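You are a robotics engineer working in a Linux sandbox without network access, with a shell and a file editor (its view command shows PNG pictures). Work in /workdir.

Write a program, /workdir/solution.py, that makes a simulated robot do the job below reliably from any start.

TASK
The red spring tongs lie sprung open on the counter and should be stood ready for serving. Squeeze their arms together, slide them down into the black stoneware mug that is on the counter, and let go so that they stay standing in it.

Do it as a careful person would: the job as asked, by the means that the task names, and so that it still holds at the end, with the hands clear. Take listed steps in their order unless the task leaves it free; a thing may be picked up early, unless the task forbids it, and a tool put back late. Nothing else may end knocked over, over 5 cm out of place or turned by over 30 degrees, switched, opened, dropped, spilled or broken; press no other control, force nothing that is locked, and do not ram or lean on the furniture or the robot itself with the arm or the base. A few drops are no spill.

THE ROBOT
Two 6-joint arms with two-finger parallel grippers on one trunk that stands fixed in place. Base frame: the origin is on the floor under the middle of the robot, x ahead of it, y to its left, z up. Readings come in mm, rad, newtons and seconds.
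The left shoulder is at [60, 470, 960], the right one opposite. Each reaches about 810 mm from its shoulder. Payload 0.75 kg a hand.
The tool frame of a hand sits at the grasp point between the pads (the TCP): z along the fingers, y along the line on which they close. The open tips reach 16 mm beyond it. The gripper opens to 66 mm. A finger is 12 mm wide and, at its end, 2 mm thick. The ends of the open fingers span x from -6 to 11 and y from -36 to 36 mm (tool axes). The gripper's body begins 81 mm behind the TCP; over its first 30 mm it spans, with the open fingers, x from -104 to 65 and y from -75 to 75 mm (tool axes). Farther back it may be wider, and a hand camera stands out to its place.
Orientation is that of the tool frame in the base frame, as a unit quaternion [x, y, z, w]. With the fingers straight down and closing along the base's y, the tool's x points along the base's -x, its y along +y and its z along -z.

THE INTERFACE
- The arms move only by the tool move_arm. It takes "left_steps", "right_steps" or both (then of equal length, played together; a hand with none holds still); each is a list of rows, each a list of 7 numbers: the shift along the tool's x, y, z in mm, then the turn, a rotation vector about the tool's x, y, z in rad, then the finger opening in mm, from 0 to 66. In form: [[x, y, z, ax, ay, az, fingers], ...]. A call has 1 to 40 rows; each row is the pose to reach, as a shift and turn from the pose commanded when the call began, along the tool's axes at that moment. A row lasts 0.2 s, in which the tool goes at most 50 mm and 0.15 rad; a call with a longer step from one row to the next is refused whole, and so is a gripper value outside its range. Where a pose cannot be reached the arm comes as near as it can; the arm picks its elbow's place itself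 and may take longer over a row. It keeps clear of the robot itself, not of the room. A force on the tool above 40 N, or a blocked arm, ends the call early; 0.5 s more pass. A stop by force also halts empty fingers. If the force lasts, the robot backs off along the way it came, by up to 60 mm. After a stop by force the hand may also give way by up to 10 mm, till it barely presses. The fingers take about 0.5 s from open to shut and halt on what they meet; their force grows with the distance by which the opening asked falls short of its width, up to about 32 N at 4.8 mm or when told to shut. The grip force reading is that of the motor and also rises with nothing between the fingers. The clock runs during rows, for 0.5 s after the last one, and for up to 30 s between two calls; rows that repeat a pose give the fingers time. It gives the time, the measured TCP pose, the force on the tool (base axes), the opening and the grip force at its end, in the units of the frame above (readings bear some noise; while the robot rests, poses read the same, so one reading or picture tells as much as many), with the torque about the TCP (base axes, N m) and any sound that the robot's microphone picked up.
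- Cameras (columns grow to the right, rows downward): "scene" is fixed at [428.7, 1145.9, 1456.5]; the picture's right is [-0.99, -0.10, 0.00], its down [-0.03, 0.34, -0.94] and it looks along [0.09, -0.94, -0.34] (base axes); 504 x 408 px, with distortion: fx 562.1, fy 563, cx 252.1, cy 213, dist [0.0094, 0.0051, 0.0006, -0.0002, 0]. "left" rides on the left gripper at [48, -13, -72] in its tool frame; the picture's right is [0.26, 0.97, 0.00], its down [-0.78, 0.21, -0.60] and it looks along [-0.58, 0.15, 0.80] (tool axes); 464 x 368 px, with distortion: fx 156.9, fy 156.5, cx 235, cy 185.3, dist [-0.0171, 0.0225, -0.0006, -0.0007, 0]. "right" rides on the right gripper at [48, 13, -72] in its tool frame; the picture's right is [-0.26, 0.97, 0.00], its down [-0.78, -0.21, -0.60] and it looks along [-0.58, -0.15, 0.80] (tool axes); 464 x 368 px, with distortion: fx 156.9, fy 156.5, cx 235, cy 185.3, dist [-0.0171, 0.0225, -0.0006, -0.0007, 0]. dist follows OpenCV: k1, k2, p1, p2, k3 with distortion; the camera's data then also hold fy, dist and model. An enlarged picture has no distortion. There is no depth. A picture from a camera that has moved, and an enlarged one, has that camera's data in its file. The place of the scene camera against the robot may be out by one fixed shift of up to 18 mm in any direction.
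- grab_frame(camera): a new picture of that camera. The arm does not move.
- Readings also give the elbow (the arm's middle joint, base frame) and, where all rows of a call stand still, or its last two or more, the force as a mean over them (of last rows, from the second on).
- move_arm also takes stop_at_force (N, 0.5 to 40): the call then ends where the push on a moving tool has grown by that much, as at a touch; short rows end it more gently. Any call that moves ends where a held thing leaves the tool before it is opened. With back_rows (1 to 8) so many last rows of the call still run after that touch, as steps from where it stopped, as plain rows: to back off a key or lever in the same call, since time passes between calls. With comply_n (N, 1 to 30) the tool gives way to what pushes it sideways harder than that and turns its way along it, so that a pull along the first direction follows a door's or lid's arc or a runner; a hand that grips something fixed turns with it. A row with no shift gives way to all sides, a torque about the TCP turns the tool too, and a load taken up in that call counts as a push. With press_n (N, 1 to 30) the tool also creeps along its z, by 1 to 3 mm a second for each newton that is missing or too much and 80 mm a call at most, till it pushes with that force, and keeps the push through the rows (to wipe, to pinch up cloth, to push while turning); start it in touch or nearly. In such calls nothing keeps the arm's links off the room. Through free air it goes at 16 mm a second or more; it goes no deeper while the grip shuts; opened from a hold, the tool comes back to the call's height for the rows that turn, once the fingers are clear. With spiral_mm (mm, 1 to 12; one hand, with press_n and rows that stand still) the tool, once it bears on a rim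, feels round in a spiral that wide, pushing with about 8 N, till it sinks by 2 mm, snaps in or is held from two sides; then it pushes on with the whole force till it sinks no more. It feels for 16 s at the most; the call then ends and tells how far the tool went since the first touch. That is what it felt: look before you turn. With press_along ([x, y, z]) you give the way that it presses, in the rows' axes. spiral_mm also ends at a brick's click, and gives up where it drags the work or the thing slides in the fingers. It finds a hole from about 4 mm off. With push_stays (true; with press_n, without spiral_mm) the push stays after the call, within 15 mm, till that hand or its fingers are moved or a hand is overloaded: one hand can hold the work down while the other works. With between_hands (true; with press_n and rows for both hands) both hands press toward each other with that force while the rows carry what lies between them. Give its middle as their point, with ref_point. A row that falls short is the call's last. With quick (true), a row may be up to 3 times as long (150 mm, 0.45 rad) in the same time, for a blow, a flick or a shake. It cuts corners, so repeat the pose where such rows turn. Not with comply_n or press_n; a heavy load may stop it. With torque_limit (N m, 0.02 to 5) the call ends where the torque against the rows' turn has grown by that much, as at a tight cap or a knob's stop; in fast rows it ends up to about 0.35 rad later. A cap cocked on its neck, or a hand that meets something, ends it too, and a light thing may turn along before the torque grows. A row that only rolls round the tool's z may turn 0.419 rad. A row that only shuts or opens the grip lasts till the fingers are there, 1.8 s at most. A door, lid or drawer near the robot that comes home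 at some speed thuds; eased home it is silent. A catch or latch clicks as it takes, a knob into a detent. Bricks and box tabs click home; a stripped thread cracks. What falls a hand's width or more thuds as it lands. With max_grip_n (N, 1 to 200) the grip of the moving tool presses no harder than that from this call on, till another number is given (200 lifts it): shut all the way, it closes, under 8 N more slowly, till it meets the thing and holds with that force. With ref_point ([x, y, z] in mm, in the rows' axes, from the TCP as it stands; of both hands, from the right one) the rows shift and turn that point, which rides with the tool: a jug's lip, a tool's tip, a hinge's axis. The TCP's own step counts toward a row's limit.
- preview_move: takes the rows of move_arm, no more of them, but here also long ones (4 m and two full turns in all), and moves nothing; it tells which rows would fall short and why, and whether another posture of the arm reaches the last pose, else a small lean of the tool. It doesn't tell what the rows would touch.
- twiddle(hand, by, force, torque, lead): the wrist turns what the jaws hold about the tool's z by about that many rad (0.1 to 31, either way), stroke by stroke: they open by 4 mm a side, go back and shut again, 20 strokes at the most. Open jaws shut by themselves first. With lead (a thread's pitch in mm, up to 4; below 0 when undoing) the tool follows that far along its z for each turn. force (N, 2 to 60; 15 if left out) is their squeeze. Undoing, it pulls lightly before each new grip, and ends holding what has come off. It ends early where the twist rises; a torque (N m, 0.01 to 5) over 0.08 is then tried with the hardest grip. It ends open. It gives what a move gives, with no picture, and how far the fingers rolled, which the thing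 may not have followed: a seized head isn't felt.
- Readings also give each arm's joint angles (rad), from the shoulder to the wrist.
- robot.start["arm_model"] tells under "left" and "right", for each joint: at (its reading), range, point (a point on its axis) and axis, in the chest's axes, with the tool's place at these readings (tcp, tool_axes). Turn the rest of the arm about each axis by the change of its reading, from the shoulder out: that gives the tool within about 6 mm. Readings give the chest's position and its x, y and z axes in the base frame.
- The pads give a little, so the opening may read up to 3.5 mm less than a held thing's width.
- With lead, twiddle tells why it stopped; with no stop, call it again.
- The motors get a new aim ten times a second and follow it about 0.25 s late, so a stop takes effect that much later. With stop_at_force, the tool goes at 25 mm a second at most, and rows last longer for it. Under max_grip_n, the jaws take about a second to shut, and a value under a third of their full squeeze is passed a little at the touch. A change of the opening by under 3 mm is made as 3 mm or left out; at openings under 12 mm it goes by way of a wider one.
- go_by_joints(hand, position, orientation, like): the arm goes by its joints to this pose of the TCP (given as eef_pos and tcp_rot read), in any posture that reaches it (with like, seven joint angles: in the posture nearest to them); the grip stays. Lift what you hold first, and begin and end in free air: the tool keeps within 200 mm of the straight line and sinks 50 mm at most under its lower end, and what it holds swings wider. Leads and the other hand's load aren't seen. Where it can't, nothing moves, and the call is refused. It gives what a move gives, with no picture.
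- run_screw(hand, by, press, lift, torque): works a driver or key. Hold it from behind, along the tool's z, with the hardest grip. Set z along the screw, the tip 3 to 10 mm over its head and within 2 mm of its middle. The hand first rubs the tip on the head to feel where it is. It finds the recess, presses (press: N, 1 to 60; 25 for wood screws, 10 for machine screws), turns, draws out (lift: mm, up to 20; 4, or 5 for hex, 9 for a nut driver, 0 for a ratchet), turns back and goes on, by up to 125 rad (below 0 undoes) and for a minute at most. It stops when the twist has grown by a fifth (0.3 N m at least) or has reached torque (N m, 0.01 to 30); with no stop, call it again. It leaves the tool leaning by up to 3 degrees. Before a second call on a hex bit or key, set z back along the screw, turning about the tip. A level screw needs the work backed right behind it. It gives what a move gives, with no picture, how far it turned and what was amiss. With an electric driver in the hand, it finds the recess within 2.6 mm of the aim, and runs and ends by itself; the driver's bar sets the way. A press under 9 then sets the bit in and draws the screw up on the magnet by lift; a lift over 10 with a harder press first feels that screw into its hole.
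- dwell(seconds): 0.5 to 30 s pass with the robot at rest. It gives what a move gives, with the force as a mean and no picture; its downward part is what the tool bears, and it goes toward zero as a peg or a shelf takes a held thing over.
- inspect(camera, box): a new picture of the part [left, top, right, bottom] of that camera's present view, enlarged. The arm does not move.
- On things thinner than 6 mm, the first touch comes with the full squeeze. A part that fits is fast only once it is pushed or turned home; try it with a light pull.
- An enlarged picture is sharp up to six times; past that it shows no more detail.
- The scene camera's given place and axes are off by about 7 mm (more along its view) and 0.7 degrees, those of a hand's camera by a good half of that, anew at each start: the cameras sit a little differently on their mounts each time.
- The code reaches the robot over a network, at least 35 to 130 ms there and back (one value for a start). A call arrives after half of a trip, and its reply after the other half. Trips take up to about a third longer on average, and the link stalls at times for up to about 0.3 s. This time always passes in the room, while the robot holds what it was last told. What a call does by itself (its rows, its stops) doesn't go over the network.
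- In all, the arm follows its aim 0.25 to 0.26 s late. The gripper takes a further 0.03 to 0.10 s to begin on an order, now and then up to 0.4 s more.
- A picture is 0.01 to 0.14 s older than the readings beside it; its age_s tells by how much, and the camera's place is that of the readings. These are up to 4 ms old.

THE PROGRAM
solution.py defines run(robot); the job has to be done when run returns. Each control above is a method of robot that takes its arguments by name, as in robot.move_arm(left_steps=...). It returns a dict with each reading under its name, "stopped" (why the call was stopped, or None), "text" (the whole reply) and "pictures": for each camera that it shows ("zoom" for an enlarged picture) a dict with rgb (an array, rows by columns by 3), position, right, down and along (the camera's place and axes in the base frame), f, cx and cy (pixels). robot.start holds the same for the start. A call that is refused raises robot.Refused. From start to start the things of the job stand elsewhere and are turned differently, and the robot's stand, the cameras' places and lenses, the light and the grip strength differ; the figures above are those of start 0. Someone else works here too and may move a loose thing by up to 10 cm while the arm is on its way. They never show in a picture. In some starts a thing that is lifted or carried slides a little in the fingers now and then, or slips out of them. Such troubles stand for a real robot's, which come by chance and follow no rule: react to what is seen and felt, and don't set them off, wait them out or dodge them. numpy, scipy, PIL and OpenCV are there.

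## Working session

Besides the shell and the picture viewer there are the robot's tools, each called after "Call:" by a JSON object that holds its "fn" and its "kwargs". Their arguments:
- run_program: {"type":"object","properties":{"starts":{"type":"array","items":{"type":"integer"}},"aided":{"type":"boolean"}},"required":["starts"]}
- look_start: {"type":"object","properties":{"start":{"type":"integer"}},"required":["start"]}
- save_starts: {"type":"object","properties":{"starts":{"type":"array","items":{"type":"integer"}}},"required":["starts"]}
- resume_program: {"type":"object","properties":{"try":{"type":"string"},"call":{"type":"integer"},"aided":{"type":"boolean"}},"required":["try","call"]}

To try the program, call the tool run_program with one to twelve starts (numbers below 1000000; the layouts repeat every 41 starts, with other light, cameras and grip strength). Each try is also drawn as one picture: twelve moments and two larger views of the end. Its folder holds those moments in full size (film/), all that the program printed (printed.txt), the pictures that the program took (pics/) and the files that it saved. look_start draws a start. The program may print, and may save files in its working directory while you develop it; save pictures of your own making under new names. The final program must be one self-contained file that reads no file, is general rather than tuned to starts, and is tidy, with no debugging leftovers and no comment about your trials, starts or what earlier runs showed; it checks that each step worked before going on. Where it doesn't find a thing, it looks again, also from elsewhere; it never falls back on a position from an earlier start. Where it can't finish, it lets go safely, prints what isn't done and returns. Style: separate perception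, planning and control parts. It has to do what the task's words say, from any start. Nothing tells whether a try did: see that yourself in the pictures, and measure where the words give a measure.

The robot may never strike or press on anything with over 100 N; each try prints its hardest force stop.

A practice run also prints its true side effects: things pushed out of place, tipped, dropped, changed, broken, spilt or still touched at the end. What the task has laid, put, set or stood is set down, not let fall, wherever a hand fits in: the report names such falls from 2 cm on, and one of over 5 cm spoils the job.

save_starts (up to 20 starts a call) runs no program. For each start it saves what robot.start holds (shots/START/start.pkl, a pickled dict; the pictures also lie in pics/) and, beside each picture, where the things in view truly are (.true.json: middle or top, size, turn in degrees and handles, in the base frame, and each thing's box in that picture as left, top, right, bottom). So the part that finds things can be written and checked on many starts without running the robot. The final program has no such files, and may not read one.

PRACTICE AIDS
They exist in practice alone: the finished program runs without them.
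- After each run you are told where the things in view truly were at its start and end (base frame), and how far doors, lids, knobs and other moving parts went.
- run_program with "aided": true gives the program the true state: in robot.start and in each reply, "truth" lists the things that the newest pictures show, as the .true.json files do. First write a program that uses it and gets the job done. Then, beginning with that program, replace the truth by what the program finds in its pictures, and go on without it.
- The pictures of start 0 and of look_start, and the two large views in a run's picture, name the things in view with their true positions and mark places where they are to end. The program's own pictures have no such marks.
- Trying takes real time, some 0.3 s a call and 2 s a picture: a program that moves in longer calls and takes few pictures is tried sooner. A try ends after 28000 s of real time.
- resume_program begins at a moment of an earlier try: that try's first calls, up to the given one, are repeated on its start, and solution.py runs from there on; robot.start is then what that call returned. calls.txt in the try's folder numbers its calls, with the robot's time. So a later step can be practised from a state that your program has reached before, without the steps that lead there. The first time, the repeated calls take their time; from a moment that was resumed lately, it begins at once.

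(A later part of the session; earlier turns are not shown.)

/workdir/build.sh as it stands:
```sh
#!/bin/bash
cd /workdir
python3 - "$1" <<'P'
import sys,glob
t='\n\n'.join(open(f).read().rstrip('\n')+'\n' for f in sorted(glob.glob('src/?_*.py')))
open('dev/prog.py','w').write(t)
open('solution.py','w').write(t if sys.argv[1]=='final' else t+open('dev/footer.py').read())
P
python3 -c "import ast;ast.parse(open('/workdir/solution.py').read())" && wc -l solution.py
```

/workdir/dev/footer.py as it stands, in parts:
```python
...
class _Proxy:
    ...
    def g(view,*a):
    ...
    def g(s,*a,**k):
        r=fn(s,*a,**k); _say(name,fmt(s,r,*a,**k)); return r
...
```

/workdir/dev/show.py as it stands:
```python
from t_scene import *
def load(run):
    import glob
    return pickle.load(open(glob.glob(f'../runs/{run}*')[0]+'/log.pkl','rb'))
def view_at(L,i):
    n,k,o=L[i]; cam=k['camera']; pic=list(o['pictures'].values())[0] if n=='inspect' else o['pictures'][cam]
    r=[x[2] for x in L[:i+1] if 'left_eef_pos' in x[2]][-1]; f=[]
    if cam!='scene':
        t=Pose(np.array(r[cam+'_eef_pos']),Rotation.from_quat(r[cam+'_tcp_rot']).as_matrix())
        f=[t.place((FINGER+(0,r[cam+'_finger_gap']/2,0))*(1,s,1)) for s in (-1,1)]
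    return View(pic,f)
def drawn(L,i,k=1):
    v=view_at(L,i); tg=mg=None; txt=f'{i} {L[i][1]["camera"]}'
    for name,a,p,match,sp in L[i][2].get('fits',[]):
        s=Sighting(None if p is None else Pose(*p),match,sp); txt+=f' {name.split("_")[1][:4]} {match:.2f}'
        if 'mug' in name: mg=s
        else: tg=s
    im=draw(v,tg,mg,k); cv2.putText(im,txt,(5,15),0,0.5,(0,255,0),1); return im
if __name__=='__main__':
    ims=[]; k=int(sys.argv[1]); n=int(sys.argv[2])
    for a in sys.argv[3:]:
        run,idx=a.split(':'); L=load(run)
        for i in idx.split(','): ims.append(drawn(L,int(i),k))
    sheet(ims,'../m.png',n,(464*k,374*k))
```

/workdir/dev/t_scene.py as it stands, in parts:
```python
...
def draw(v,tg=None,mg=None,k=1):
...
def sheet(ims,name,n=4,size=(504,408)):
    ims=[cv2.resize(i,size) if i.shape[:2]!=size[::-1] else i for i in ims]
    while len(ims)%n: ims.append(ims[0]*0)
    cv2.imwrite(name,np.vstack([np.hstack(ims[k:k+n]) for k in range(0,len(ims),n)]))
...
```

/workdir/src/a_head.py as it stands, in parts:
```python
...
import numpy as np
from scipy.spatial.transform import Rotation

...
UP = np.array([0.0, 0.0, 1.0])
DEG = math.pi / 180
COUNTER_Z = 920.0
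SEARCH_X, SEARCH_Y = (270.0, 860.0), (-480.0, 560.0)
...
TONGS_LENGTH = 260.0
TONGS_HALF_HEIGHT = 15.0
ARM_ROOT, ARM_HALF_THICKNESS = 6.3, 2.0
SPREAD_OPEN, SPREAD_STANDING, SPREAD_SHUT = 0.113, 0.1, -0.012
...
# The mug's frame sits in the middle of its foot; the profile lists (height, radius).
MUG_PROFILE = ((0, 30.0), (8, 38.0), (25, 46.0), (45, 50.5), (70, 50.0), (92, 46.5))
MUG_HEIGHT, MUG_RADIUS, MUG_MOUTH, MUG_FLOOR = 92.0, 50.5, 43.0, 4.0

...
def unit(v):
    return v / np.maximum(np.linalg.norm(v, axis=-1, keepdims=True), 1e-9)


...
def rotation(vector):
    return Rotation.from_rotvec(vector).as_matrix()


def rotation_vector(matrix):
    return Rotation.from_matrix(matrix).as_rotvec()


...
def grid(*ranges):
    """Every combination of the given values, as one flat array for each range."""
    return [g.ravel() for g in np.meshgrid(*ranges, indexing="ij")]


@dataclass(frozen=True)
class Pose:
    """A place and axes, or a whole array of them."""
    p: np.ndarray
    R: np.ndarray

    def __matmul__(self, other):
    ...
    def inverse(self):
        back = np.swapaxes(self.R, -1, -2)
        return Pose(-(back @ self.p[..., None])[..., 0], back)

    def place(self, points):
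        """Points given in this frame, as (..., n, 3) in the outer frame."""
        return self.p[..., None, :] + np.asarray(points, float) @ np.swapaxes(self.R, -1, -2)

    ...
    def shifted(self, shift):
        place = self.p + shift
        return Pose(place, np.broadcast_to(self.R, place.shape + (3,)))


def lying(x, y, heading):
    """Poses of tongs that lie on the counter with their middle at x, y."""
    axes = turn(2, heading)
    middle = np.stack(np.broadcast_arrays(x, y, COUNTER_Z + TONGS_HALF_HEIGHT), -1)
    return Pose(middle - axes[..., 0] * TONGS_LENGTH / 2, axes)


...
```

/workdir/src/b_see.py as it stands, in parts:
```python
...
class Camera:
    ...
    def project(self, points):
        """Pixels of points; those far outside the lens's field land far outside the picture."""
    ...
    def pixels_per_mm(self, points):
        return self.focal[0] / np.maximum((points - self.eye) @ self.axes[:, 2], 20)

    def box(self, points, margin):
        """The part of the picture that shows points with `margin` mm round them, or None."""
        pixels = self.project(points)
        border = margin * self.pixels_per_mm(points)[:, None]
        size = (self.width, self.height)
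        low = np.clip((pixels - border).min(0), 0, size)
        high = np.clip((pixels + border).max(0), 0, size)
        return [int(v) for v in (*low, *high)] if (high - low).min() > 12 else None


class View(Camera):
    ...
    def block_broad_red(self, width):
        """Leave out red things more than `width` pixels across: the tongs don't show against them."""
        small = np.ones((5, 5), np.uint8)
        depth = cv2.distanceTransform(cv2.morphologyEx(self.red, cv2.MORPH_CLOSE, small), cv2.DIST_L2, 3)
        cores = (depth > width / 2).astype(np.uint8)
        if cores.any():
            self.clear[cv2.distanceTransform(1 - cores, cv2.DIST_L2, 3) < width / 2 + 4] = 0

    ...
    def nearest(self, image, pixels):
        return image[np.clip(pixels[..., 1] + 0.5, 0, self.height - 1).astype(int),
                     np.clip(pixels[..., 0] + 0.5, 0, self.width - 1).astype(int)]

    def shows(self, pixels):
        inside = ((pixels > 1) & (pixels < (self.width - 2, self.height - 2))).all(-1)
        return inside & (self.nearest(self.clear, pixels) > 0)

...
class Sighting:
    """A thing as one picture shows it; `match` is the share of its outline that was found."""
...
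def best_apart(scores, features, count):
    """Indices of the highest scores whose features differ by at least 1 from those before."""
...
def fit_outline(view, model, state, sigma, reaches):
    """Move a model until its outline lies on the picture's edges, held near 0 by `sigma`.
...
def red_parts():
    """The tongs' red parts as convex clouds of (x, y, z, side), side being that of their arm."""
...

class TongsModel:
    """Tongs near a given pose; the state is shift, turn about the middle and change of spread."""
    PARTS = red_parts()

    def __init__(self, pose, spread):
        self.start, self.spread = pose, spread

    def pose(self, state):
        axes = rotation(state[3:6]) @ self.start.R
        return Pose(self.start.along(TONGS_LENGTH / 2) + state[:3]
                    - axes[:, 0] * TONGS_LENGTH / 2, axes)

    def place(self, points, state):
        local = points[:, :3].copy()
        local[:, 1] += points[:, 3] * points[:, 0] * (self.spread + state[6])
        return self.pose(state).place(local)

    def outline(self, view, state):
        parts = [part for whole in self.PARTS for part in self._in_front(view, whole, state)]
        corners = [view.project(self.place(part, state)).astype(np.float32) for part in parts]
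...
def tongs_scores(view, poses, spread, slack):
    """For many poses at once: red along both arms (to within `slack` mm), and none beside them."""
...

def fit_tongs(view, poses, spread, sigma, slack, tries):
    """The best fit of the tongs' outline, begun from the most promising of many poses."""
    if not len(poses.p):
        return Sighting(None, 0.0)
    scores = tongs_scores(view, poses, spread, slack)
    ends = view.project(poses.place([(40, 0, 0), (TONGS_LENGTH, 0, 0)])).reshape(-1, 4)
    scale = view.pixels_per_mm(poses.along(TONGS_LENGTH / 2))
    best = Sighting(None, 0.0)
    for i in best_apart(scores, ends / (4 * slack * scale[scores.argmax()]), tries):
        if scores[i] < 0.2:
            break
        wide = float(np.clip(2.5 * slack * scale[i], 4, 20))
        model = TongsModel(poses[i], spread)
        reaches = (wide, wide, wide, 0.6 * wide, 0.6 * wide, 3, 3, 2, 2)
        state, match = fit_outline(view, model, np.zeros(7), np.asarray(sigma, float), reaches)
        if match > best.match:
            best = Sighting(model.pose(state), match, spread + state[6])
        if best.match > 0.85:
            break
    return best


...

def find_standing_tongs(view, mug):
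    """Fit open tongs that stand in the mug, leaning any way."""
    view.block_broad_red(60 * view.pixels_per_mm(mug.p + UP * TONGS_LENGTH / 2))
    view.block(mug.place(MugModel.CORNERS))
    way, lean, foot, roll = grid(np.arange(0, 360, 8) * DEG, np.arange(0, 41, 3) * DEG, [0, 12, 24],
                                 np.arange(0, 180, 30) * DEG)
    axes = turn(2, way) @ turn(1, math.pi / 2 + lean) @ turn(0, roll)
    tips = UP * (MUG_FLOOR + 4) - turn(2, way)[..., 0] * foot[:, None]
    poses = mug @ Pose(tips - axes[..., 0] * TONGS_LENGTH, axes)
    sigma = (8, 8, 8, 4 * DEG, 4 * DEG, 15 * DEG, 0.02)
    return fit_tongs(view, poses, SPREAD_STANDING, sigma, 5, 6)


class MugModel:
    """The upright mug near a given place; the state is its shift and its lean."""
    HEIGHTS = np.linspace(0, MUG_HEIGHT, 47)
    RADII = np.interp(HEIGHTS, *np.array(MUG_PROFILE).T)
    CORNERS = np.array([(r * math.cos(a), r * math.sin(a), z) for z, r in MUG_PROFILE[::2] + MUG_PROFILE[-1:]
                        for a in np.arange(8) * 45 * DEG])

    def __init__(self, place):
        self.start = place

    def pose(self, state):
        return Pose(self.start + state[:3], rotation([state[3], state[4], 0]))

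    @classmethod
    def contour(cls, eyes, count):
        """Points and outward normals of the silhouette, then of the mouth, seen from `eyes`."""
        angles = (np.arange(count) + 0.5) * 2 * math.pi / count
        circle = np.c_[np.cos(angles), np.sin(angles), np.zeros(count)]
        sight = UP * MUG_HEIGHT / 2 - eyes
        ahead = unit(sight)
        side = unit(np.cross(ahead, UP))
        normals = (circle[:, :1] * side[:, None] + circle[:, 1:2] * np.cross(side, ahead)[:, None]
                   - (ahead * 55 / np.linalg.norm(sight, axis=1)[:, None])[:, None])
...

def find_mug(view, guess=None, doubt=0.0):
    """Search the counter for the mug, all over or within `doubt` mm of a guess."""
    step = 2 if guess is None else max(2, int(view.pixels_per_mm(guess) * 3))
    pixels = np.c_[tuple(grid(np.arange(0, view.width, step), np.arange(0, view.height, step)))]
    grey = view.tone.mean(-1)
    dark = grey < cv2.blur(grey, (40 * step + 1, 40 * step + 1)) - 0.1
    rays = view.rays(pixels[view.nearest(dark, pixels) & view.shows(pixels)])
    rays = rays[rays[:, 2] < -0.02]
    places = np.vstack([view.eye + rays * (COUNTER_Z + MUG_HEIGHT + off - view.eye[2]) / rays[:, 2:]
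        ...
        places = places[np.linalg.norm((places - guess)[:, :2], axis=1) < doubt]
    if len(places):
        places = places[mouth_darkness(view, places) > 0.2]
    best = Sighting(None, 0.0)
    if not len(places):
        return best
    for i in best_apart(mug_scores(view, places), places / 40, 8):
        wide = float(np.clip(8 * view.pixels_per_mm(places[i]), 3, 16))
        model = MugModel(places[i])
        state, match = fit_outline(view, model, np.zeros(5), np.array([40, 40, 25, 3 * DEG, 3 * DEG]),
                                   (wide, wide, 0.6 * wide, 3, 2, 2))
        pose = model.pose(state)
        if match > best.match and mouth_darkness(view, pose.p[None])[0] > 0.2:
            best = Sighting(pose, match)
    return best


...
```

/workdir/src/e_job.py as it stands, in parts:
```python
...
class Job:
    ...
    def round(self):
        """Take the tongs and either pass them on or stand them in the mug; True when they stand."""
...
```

View /workdir/m.png

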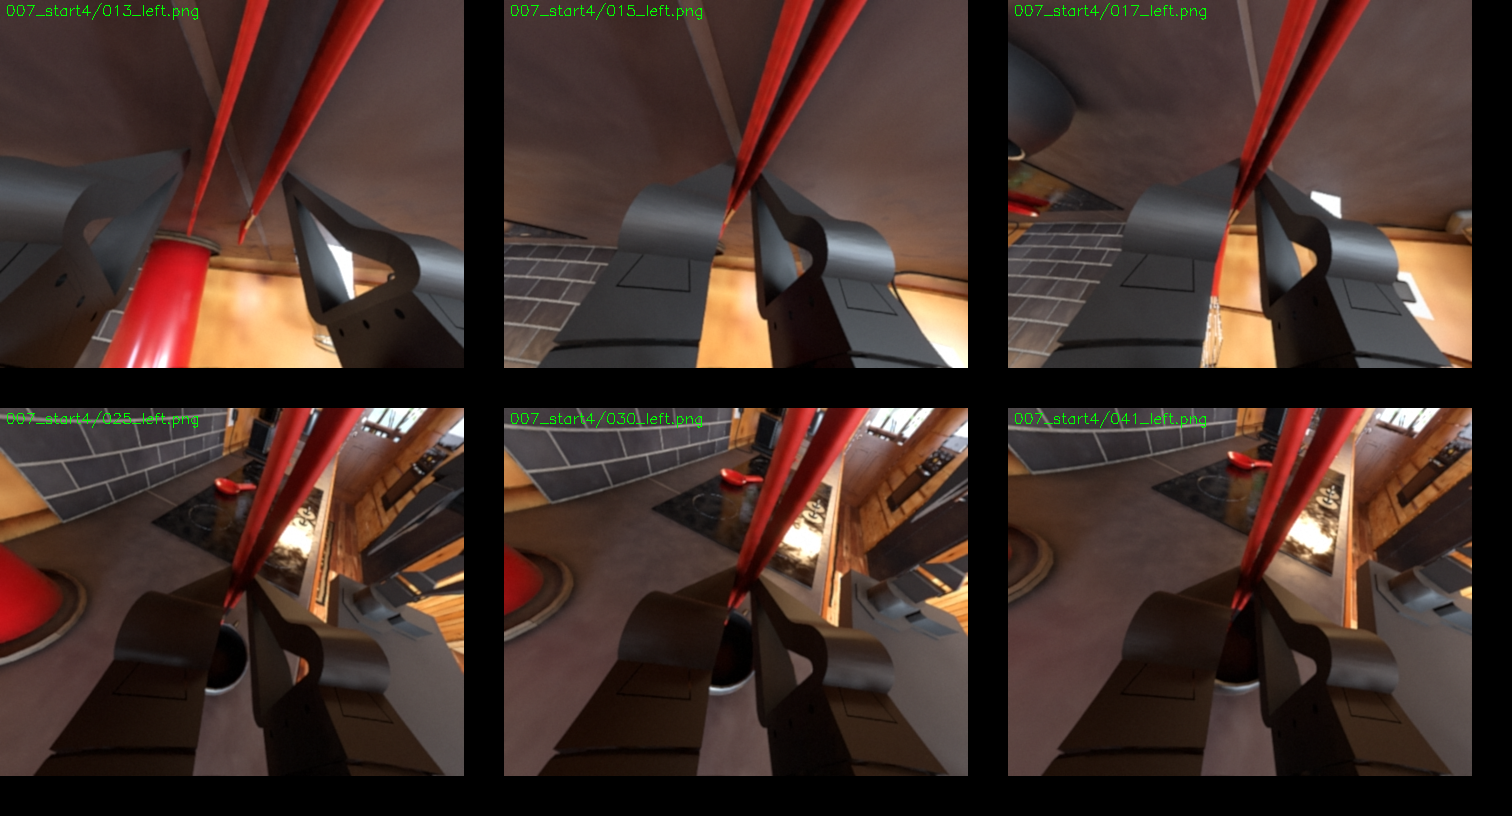

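```bash
cd /workdir; cp -r src src_bak2; python3 - <<'P'
import re
def sub(f,a,b):
    t=open(f).read(); assert t.count(a)==1,(f,a,t.count(a)); open(f,'w').write(t.replace(a,b))
def between(f,a,b,new):
    t=open(f).read(); i=t.index(a); j=len(t) if b is None else t.index(b,i); open(f,'w').write(t[:i]+new+t[j:])
A='src/a_head.py'; B='src/b_see.py'
sub(A,"MUG_PROFILE = ((0, 30.0), (8, 38.0), (25, 46.0), (45, 50.5), (70, 50.0), (92, 46.5))","MUG_PROFILE = ((0, 29.0), (16, 42.8), (44, 50.2), (72, 50.3), (82, 49.0), (92, 46.0))")
sub(A,"92.0, 50.5, 43.0, 4.0","92.0, 50.5, 43.25, 4.0")
sub(A,"from scipy.spatial.transform","from scipy.optimize import least_squares\nfrom scipy.spatial.transform")
sub(A,'''def lying(x, y, heading):''','''def swung(pose, station, spin):
    """Tongs turned by rotation vectors in their own axes, about the point at `station`."""
    axes = pose.R @ rotation(spin)
    return Pose(pose.along(station) - axes[..., 0] * station, axes)


def lying(x, y, heading):''')
sub(B,'''        pixels = self.project(points)
        border = margin * self.pixels_per_mm(points)[:, None]
        size = (self.width, self.height)
        low = np.clip((pixels - border).min(0), 0, size)
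        high = np.clip((pixels + border).max(0), 0, size)
''','''        around = points[:, None] + margin * unit(np.c_[tuple(grid(*[(-1, 0, 1)] * 3))])
        pixels = self.project(around.reshape(-1, 3))
        if pixels.min() < -9e3:
            return None
        size = (self.width, self.height)
        low, high = np.clip(pixels.min(0), 0, size), np.clip(pixels.max(0), 0, size)
''')
between(B,'class TongsModel:','    def place(self, points, state):','''class TongsModel:
    """Tongs near a given pose; the state is their shift, their turn about their own axes and
    the change of their spread."""
    PARTS = red_parts()

    def __init__(self, pose, spread):
        self.start, self.spread = pose, spread

    def pose(self, state):
        return swung(self.start, TONGS_LENGTH / 2, state[3:6]).shifted(state[:3])

''')
between(B,'def fit_tongs(','def find_standing_tongs','''def on_red(view, poses, spread, slack):
    """Those of many poses that have red near at least half of six points on the arms."""
    probes = poses.place([(x, side * (ARM_ROOT + x * spread), 0)
                          for x in (45, 135, 235) for side in (-1, 1)])
    pixels = view.project(probes)
    hits = view.nearest(view.distance_to_red, pixels) < 1 + slack * view.pixels_per_mm(probes)
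    return poses[(hits & view.shows(pixels)).sum(1) >= 3]


def fit_tongs(view, poses, spread, sigma, slack, tries):
    """The best fit of the tongs' outline, begun from the most promising of many poses."""
    best = Sighting(None, 0.0)
    if not len(poses.p):
        return best
    scores = tongs_scores(view, poses, spread, slack)
    ends = view.project(poses.place([(40, 0, 0), (TONGS_LENGTH, 0, 0)])).reshape(-1, 4)
    scale = view.pixels_per_mm(poses.along(TONGS_LENGTH / 2))
    for i in best_apart(scores, ends / (4 * slack * scale[scores.argmax()]), tries):
        if scores[i] < 0.2:
            break
        wide = float(np.clip(2.5 * slack * scale[i], 4, 20))
        model = TongsModel(poses[i], spread)
        reaches = (wide, wide, wide, 0.6 * wide, 0.6 * wide, 3, 3, 2, 2)
        state, match = fit_outline(view, model, np.zeros(7), np.asarray(sigma, float), reaches)
        if match > best.match:
            best = Sighting(model.pose(state), match, spread + state[6])
        if best.match > 0.85:
            break
    return best


def find_lying_tongs(view):
    """Search the whole counter for the open tongs."""
    x, y = grid(np.arange(*SEARCH_X, 8.0), np.arange(*SEARCH_Y, 8.0))
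    middles = np.c_[x, y, np.full(len(x), COUNTER_Z + TONGS_HALF_HEIGHT)]
    pixels = view.project(middles)
    near = view.nearest(view.distance_to_red, pixels) < 2 + 40 * view.pixels_per_mm(middles)
    spot, heading = grid(np.flatnonzero(near & (pixels[:, 0] > -9e3)), np.arange(0, 360, 5) * DEG)
    poses = on_red(view, lying(x[spot], y[spot], heading), SPREAD_OPEN, 7)
    sigma = (40, 40, 20, 4 * DEG, 4 * DEG, 10 * DEG, 0.01)
    return fit_tongs(view, poses, SPREAD_OPEN, sigma, 6, 10)


def track_lying_tongs(view, guess):
    """Fit the open tongs close to a guess, whose height is mostly kept."""
    along, across, swing = grid([-8, 0, 8], np.arange(-18, 19, 3.0), np.arange(-8, 9, 2) * DEG)
    poses = swung(guess, TONGS_LENGTH / 2, swing[:, None] * UP)
    poses = poses.shifted(np.c_[along, across] @ guess.R[:, :2].T)
    sigma = (8, 8, 2, 1 * DEG, 1 * DEG, 4 * DEG, 0.002)
    return fit_tongs(view, poses, SPREAD_OPEN, sigma, 3, 3)


def find_held_tongs(view, guess, doubt, play):
    """Fit the squeezed tongs within `doubt` mm of a guess; between the pads, they may have swung
    by as much as `play`."""
    middle = guess.along(TONGS_LENGTH / 2)
    view.block_broad_red(44 * view.pixels_per_mm(middle))
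    sight = unit(middle - view.eye)
    side = unit(np.cross(sight, guess.R[:, 0]))
    steps = np.arange(-doubt, doubt + 1, 6.0)
    shifts = np.c_[tuple(grid(steps, steps, np.array([-0.6, 0, 0.6]) * doubt))]
    shifts = shifts @ np.array([side, np.cross(side, sight), sight])
    spins = np.c_[tuple(grid([0], np.arange(-play, play + DEG, 6 * DEG), np.array([-6, 0, 6]) * DEG))]
    spin, shift = grid(np.arange(len(spins)), np.arange(len(shifts)))
    poses = swung(guess, TONGS_LENGTH / 2, spins)[spin].shifted(shifts[shift])
    sigma = (20, 20, 20, 4 * DEG, 6 * DEG, 4 * DEG, 0.004)
    return fit_tongs(view, on_red(view, poses, SPREAD_SHUT, 5), SPREAD_SHUT, sigma, 4, 8)


''')
sub(B,"sigma = (8, 8, 8, 4 * DEG, 4 * DEG, 15 * DEG, 0.02)","sigma = (8, 8, 8, 15 * DEG, 4 * DEG, 4 * DEG, 0.02)")
between(B,'    CORNERS = np.array','    @classmethod\n    def contour','''    CORNERS = np.array([(r * math.cos(a), r * math.sin(a), z) for z, r in MUG_PROFILE
                        for a in np.arange(12) * 30 * DEG])

    def __init__(self, pose):
        self.start = pose

    def pose(self, state):
        return Pose(self.start.p + state[:3], rotation([state[3], state[4], 0]) @ self.start.R)

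''')
sub(B,"model = MugModel(places[i])","model = MugModel(Pose(places[i], np.eye(3)))")
sub(B,'"""The upright mug near a given place;','"""The upright mug near a given pose;')
between(B,'\n\n\n\n@dataclass(frozen=True)\nclass Glimpse',None,'''

def mug_stays(view, before):
    """Whether a camera that has not moved still shows the mug where it was."""
    sigma = np.array([1, 1, 1, 0.2 * DEG, 0.2 * DEG])
    state, match = fit_outline(view, MugModel(before.pose), np.zeros(5), sigma, (2, 2))
    return match > 0.65 * before.match and np.linalg.norm(state[:3]) < 4


@dataclass(frozen=True)
class Glimpse:
    """The held tongs and the camera's place, both in the mug's own frame."""
    tongs: Pose
    eye: np.ndarray

    @classmethod
    def of(cls, view, mug, tongs):
        return cls(mug.inverse() @ tongs, mug.inverse().place([view.eye])[0])


def corrected(tongs, station, sigma, glimpses):
    """A guess of the tongs in the mug's frame, shifted and turned about `station` to agree with
    the glimpses' lines of sight; `sigma` tells how far each may be off. Also gives the misfit."""
    ends = [(0, 0, 0), (TONGS_LENGTH, 0, 0)]

    def pose(state):
        return swung(tongs, station, np.r_[0, state[3:] * sigma[3:]]).shifted(state[:3] * sigma[:3])

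    def misses(state):
        parts = [state]
        for glimpse in glimpses:
            seen = glimpse.tongs.place(ends)
            rays, miss = unit(seen - glimpse.eye), pose(state).place(ends) - seen
            parts += [(np.cross(miss, rays) / [[7], [2.5]]).ravel(), (miss * rays).sum(1) / 40]
        return np.concatenate(parts)

    fit = least_squares(misses, np.zeros(5))
    return pose(fit.x), 2 * fit.cost
''')
P
./build.sh dev
cat > dev/t_held.py <<'P'
from show import *
import glob
ims=[]
for run in sys.argv[1:]:
    L=load(run)
    for i,(n,k,o) in enumerate(L):
        f=[x for x in o.get('fits',[]) if 'held' in x[0]]
        if not f or k['camera']=='scene': continue
        v=view_at(L,i); g=Pose(*f[0][1][0]); mf=[x for x in o['fits'] if x[0]=='find_mug'][0]
        m=find_mug(v,mf[1][0],100)
        if g.along(260)[2]<m.pose.p[2]+92: continue
        t0=time.time(); s=find_held_tongs(v,g,54,48*DEG); dt=time.time()-t0
        T={t['name']:t for t in o['truth']}
        d='' if s.pose is None else f"d {(s.pose.along(130)-g.along(130)).round()} spin {(rotation_vector(g.R.T@s.pose.R)/DEG).round()} tips {(m.pose.inverse()@s.pose).along(260).round()}"
        print(run[-6:],i,f"mug {mf[3]:.2f}->{m.match:.2f} {(m.pose.p-mf[2][0]).round()} held {f[0][3]:.2f}->{s.match:.2f}",d,f'{dt:.1f}s')
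        im=draw(v,s,m); cv2.putText(im,f'{run[-6:]} {i} {s.match:.2f}',(5,15),0,0.5,(0,255,0),1); ims.append(im)
sheet(ims[:16],'../m.png',4,(464,374))
P
cd dev; python3 t_held.py 010_start5 010_start8 010_start1 | head -70
```

```text
1528 solution.py
start5 44 mug 0.75->0.74 [-1.  1. -0.] held 0.53->0.69 d [ 35.  -1. -22.] spin [ 1. 29. -2.] tips [ 91.   6. 133.] 0.3s
start5 46 mug 0.65->0.75 [-5.  2.  3.] held 0.26->0.51 d [ 18.   9. -15.] spin [ 2. 31. -1.] tips [ 88.  12. 134.] 0.3s
start5 50 mug 0.77->0.73 [-1.  1. -0.] held 0.48->0.60 d [12.  2. -5.] spin [-1.  7.  7.] tips [ 27. -10. 126.] 0.4s
start5 52 mug 0.72->0.73 [-3.  3.  1.] held 0.48->0.56 d [14.  1. -8.] spin [1. 3. 9.] tips [ 23. -20. 106.] 0.3s
start5 54 mug 0.50->0.49 [ 16. -26. -16.] held 0.30->0.35 d [ 15.  -5. -25.] spin [2. 4. 9.] tips [15.  2. 77.] 0.4s
start5 67 mug 0.72->0.74 [-3.  1.  0.] held 0.44->0.46 d [37. 30.  2.] spin [2. 4. 6.] tips [ 56.  34. 137.] 0.3s
start5 69 mug 0.78->0.76 [-2.  2.  1.] held 0.62->0.62 d [ 59. -24. -16.] spin [-1. 17.  3.] tips [ 85.   4. 130.] 0.3s
start5 72 mug 0.65->0.68 [-5.  3.  3.] held 0.60->0.63 d [-20.  26.   1.] spin [ 0. -2.  7.] tips [ -8.  17. 123.] 0.3s
start5 74 mug 0.71->0.72 [-2.  3.  2.] held 0.57->0.58 d [-12.  26.   3.] spin [ 0. -3.  7.] tips [ -1.  13. 114.] 0.3s
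start8 41 mug 0.69->0.70 [-4.  7.  4.] held 0.70->0.64 d [-15. -21. -25.] spin [1. 5. 7.] tips [ 14. -27. 104.] 0.3s
start8 43 mug 0.76->0.78 [-0.  3.  1.] held 0.68->0.69 d [ -3. -40. -26.] spin [ 1.  9. -7.] tips [ -0. -13. 107.] 0.3s
start8 46 mug 0.71->0.72 [-4.  6.  4.] held 0.68->0.69 d [-15. -14.  -1.] spin [-2.  3.  4.] tips [ 10. -13. 127.] 0.3s
start8 48 mug 0.66->0.70 [-3.  4.  1.] held 0.63->0.74 d [-11. -14.  -3.] spin [-2.  3.  4.] tips [ 11. -13. 101.] 0.3s
start8 56 mug 0.70->0.70 [-3.  6.  2.] held 0.74->0.71 d [-16. -14.  -2.] spin [-2.  3.  4.] tips [ 10. -14. 133.] 0.3s
start8 58 mug 0.76->0.78 [-1.  0. -0.] held 0.69->0.68 d [ -6. -28.  -6.] spin [-1.  5. -0.] tips [  6. -13. 132.] 0.3s
start8 61 mug 0.71->0.70 [-5.  7.  5.] held 0.73->0.74 d [-19. -11.   3.] spin [-3.  5. -1.] tips [ -1.   1. 132.] 0.3s
start8 63 mug 0.58->0.69 [-7.  9.  8.] held 0.70->0.71 d [-18. -10.   5.] spin [-3.  4.  2.] tips [10. -8. 98.] 0.3s
start8 71 mug 0.67->0.73 [ 7. -2. -1.] held 0.71->0.71 d [ -7. -21.  -9.] spin [-3.  3.  4.] tips [  4.  -8. 130.] 0.3s
start8 73 mug 0.76->0.75 [-0.  1. -0.] held 0.75->0.73 d [ -6. -29. -10.] spin [-1.  5. -1.] tips [ -1.  -9. 128.] 0.3s
start8 76 mug 0.67->0.74 [ 9. -7. -4.] held 0.65->0.66 d [ -8. -18.  -2.] spin [-3.  3.  3.] tips [  2.  -4. 135.] 0.3s
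start8 78 mug 0.61->0.67 [-1.  4.  1.] held 0.69->0.68 d [-14. -12.   1.] spin [-2.  4.  3.] tips [  7.  -7. 100.] 0.3s
start8 86 mug 0.65->0.79 [-7.  9.  7.] held 0.71->0.69 d [-26.   0.   4.] spin [-4.  4. -0.] tips [ -5.   4. 135.] 0.3s
start8 88 mug 0.72->0.77 [ 0. -2. -1.] held 0.67->0.66 d [ -7. -23.  -7.] spin [-1.  5. -1.] tips [  1.  -6. 132.] 0.3s
start8 91 mug 0.69->0.68 [-6.  9.  6.] held 0.75->0.77 d [-19. -12.   5.] spin [-4.  5. -2.] tips [  1.  -1. 131.] 0.3s
start8 93 mug 0.61->0.69 [-4.  5.  2.] held 0.63->0.67 d [-13. -11.  -2.] spin [-2.  3.  4.] tips [12. -8. 96.] 0.3s
start8 125 mug 0.62->0.76 [  8. -12.  -7.] held 0.64->0.64 d [ 10. -43.  -4.] spin [ 3.  5. -4.] tips [ 20. -15. 132.] 0.3s
start8 127 mug 0.66->0.71 [4. 1. 5.] held 0.37->0.35 d [-28.  -5.  75.] spin [ 4. 47.  0.] tips [ 70. -37. 227.] 0.3s
start8 156 mug 0.72->0.77 [-4. 10.  7.] held 0.66->0.63 d [  1. -29.   8.] spin [ 3.  6. -5.] tips [ 30. -21. 130.] 0.3s
start8 158 mug 0.54->0.57 [15. -3. -7.] held 0.28->0.00  0.0s
start8 162 mug 0.71->0.76 [ 5. -5. -4.] held 0.66->0.68 d [ -4. -33. -10.] spin [ 3.  1. -6.] tips [  5.  -7. 127.] 0.3s
start8 164 mug 0.66->0.72 [-1.  5.  1.] held 0.68->0.67 d [-10. -19.  -7.] spin [ 6.  4. -4.] tips [  9. -14.  95.] 0.3s
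start8 179 mug 0.65->0.68 [ 8. -9. -5.] held 0.82->0.82 d [-24. -13. -26.] spin [ 5.  1. -4.] tips [-23.  11. 113.] 0.3s
start8 181 mug 0.61->0.73 [0. 3. 2.] held 0.60->0.55 d [-30.   7. -24.] spin [ 4. 11. -1.] tips [ -3.   1. 106.] 0.3s
start8 184 mug 0.69->0.73 [-1.  4.  3.] held 0.69->0.69 d [-15. -15.  -2.] spin [ 3.  3. -4.] tips [  3.  -7. 132.] 0.3s
start8 186 mug 0.67->0.74 [-0.  2. -0.] held 0.67->0.69 d [-10. -16.  -8.] spin [ 5.  3. -3.] tips [ 2. -6. 97.] 0.3s
start8 198 mug 0.65->0.71 [-1.  2.  1.] held 0.70->0.69 d [-25.  -1. -11.] spin [ 5.  2. -4.] tips [-12.  10. 119.] 0.3s
start8 200 mug 0.74->0.78 [ 1.  0. -0.] held 0.70->0.68 d [ -7. -31. -27.] spin [ 1. -0. -3.] tips [ -7. -14. 107.] 0.3s
start8 203 mug 0.74->0.78 [-1.  3.  0.] held 0.68->0.70 d [ -9. -29.  -7.] spin [ 4. -0. -6.] tips [  4.  -9. 124.] 0.3s
start8 205 mug 0.72->0.71 [ 8. -9. -5.] held 0.70->0.71 d [ -0. -33. -12.] spin [ 4.  1. -5.] tips [ 3. -7. 97.] 0.3s
start8 211 mug 0.74->0.72 [-0.  1. -0.] held 0.71->0.69 d [-10. -31. -10.] spin [ 4.  4. -3.] tips [  6. -15. 127.] 0.3s
start8 213 mug 0.61->0.70 [4. 2. 5.] held 0.27->0.29 d [ -7. -19.   1.] spin [ 1.  1. -4.] tips [  2.  -3. 132.] 0.3s
start8 217 mug 0.72->0.76 [-1.  2. -0.] held 0.67->0.67 d [-14. -17.  -4.] spin [ 4.  2. -5.] tips [  4.  -3. 129.] 0.3s
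start8 219 mug 0.65->0.73 [-1.  7.  5.] held 0.69->0.66 d [-13. -10.   2.] spin [ 4.  1. -5.] tips [ 1. -1. 97.] 0.3s
start1 33 mug 0.66->0.76 [ 0.  1. -1.] held 0.79->0.76 d [ 10. -25.  -1.] spin [4. 1. 3.] tips [  8. -38. 136.] 0.3s
start1 35 mug 0.74->0.81 [-0. -1. -0.] held 0.44->0.45 d [  9. -35.  -9.] spin [ 1.  1. -5.] tips [ 16. -24. 128.] 0.3s
start1 38 mug 0.69->0.83 [ 0.  2. -2.] held 0.68->0.73 d [-10.   3.  -1.] spin [ 2.  4. -3.] tips [  1.   2. 128.] 0.3s
start1 40 mug 0.64->0.71 [-0.  1. -1.] held 0.78->0.80 d [-8.  2.  0.] spin [0. 3. 2.] tips [ -1.  -3. 107.] 0.3s
```

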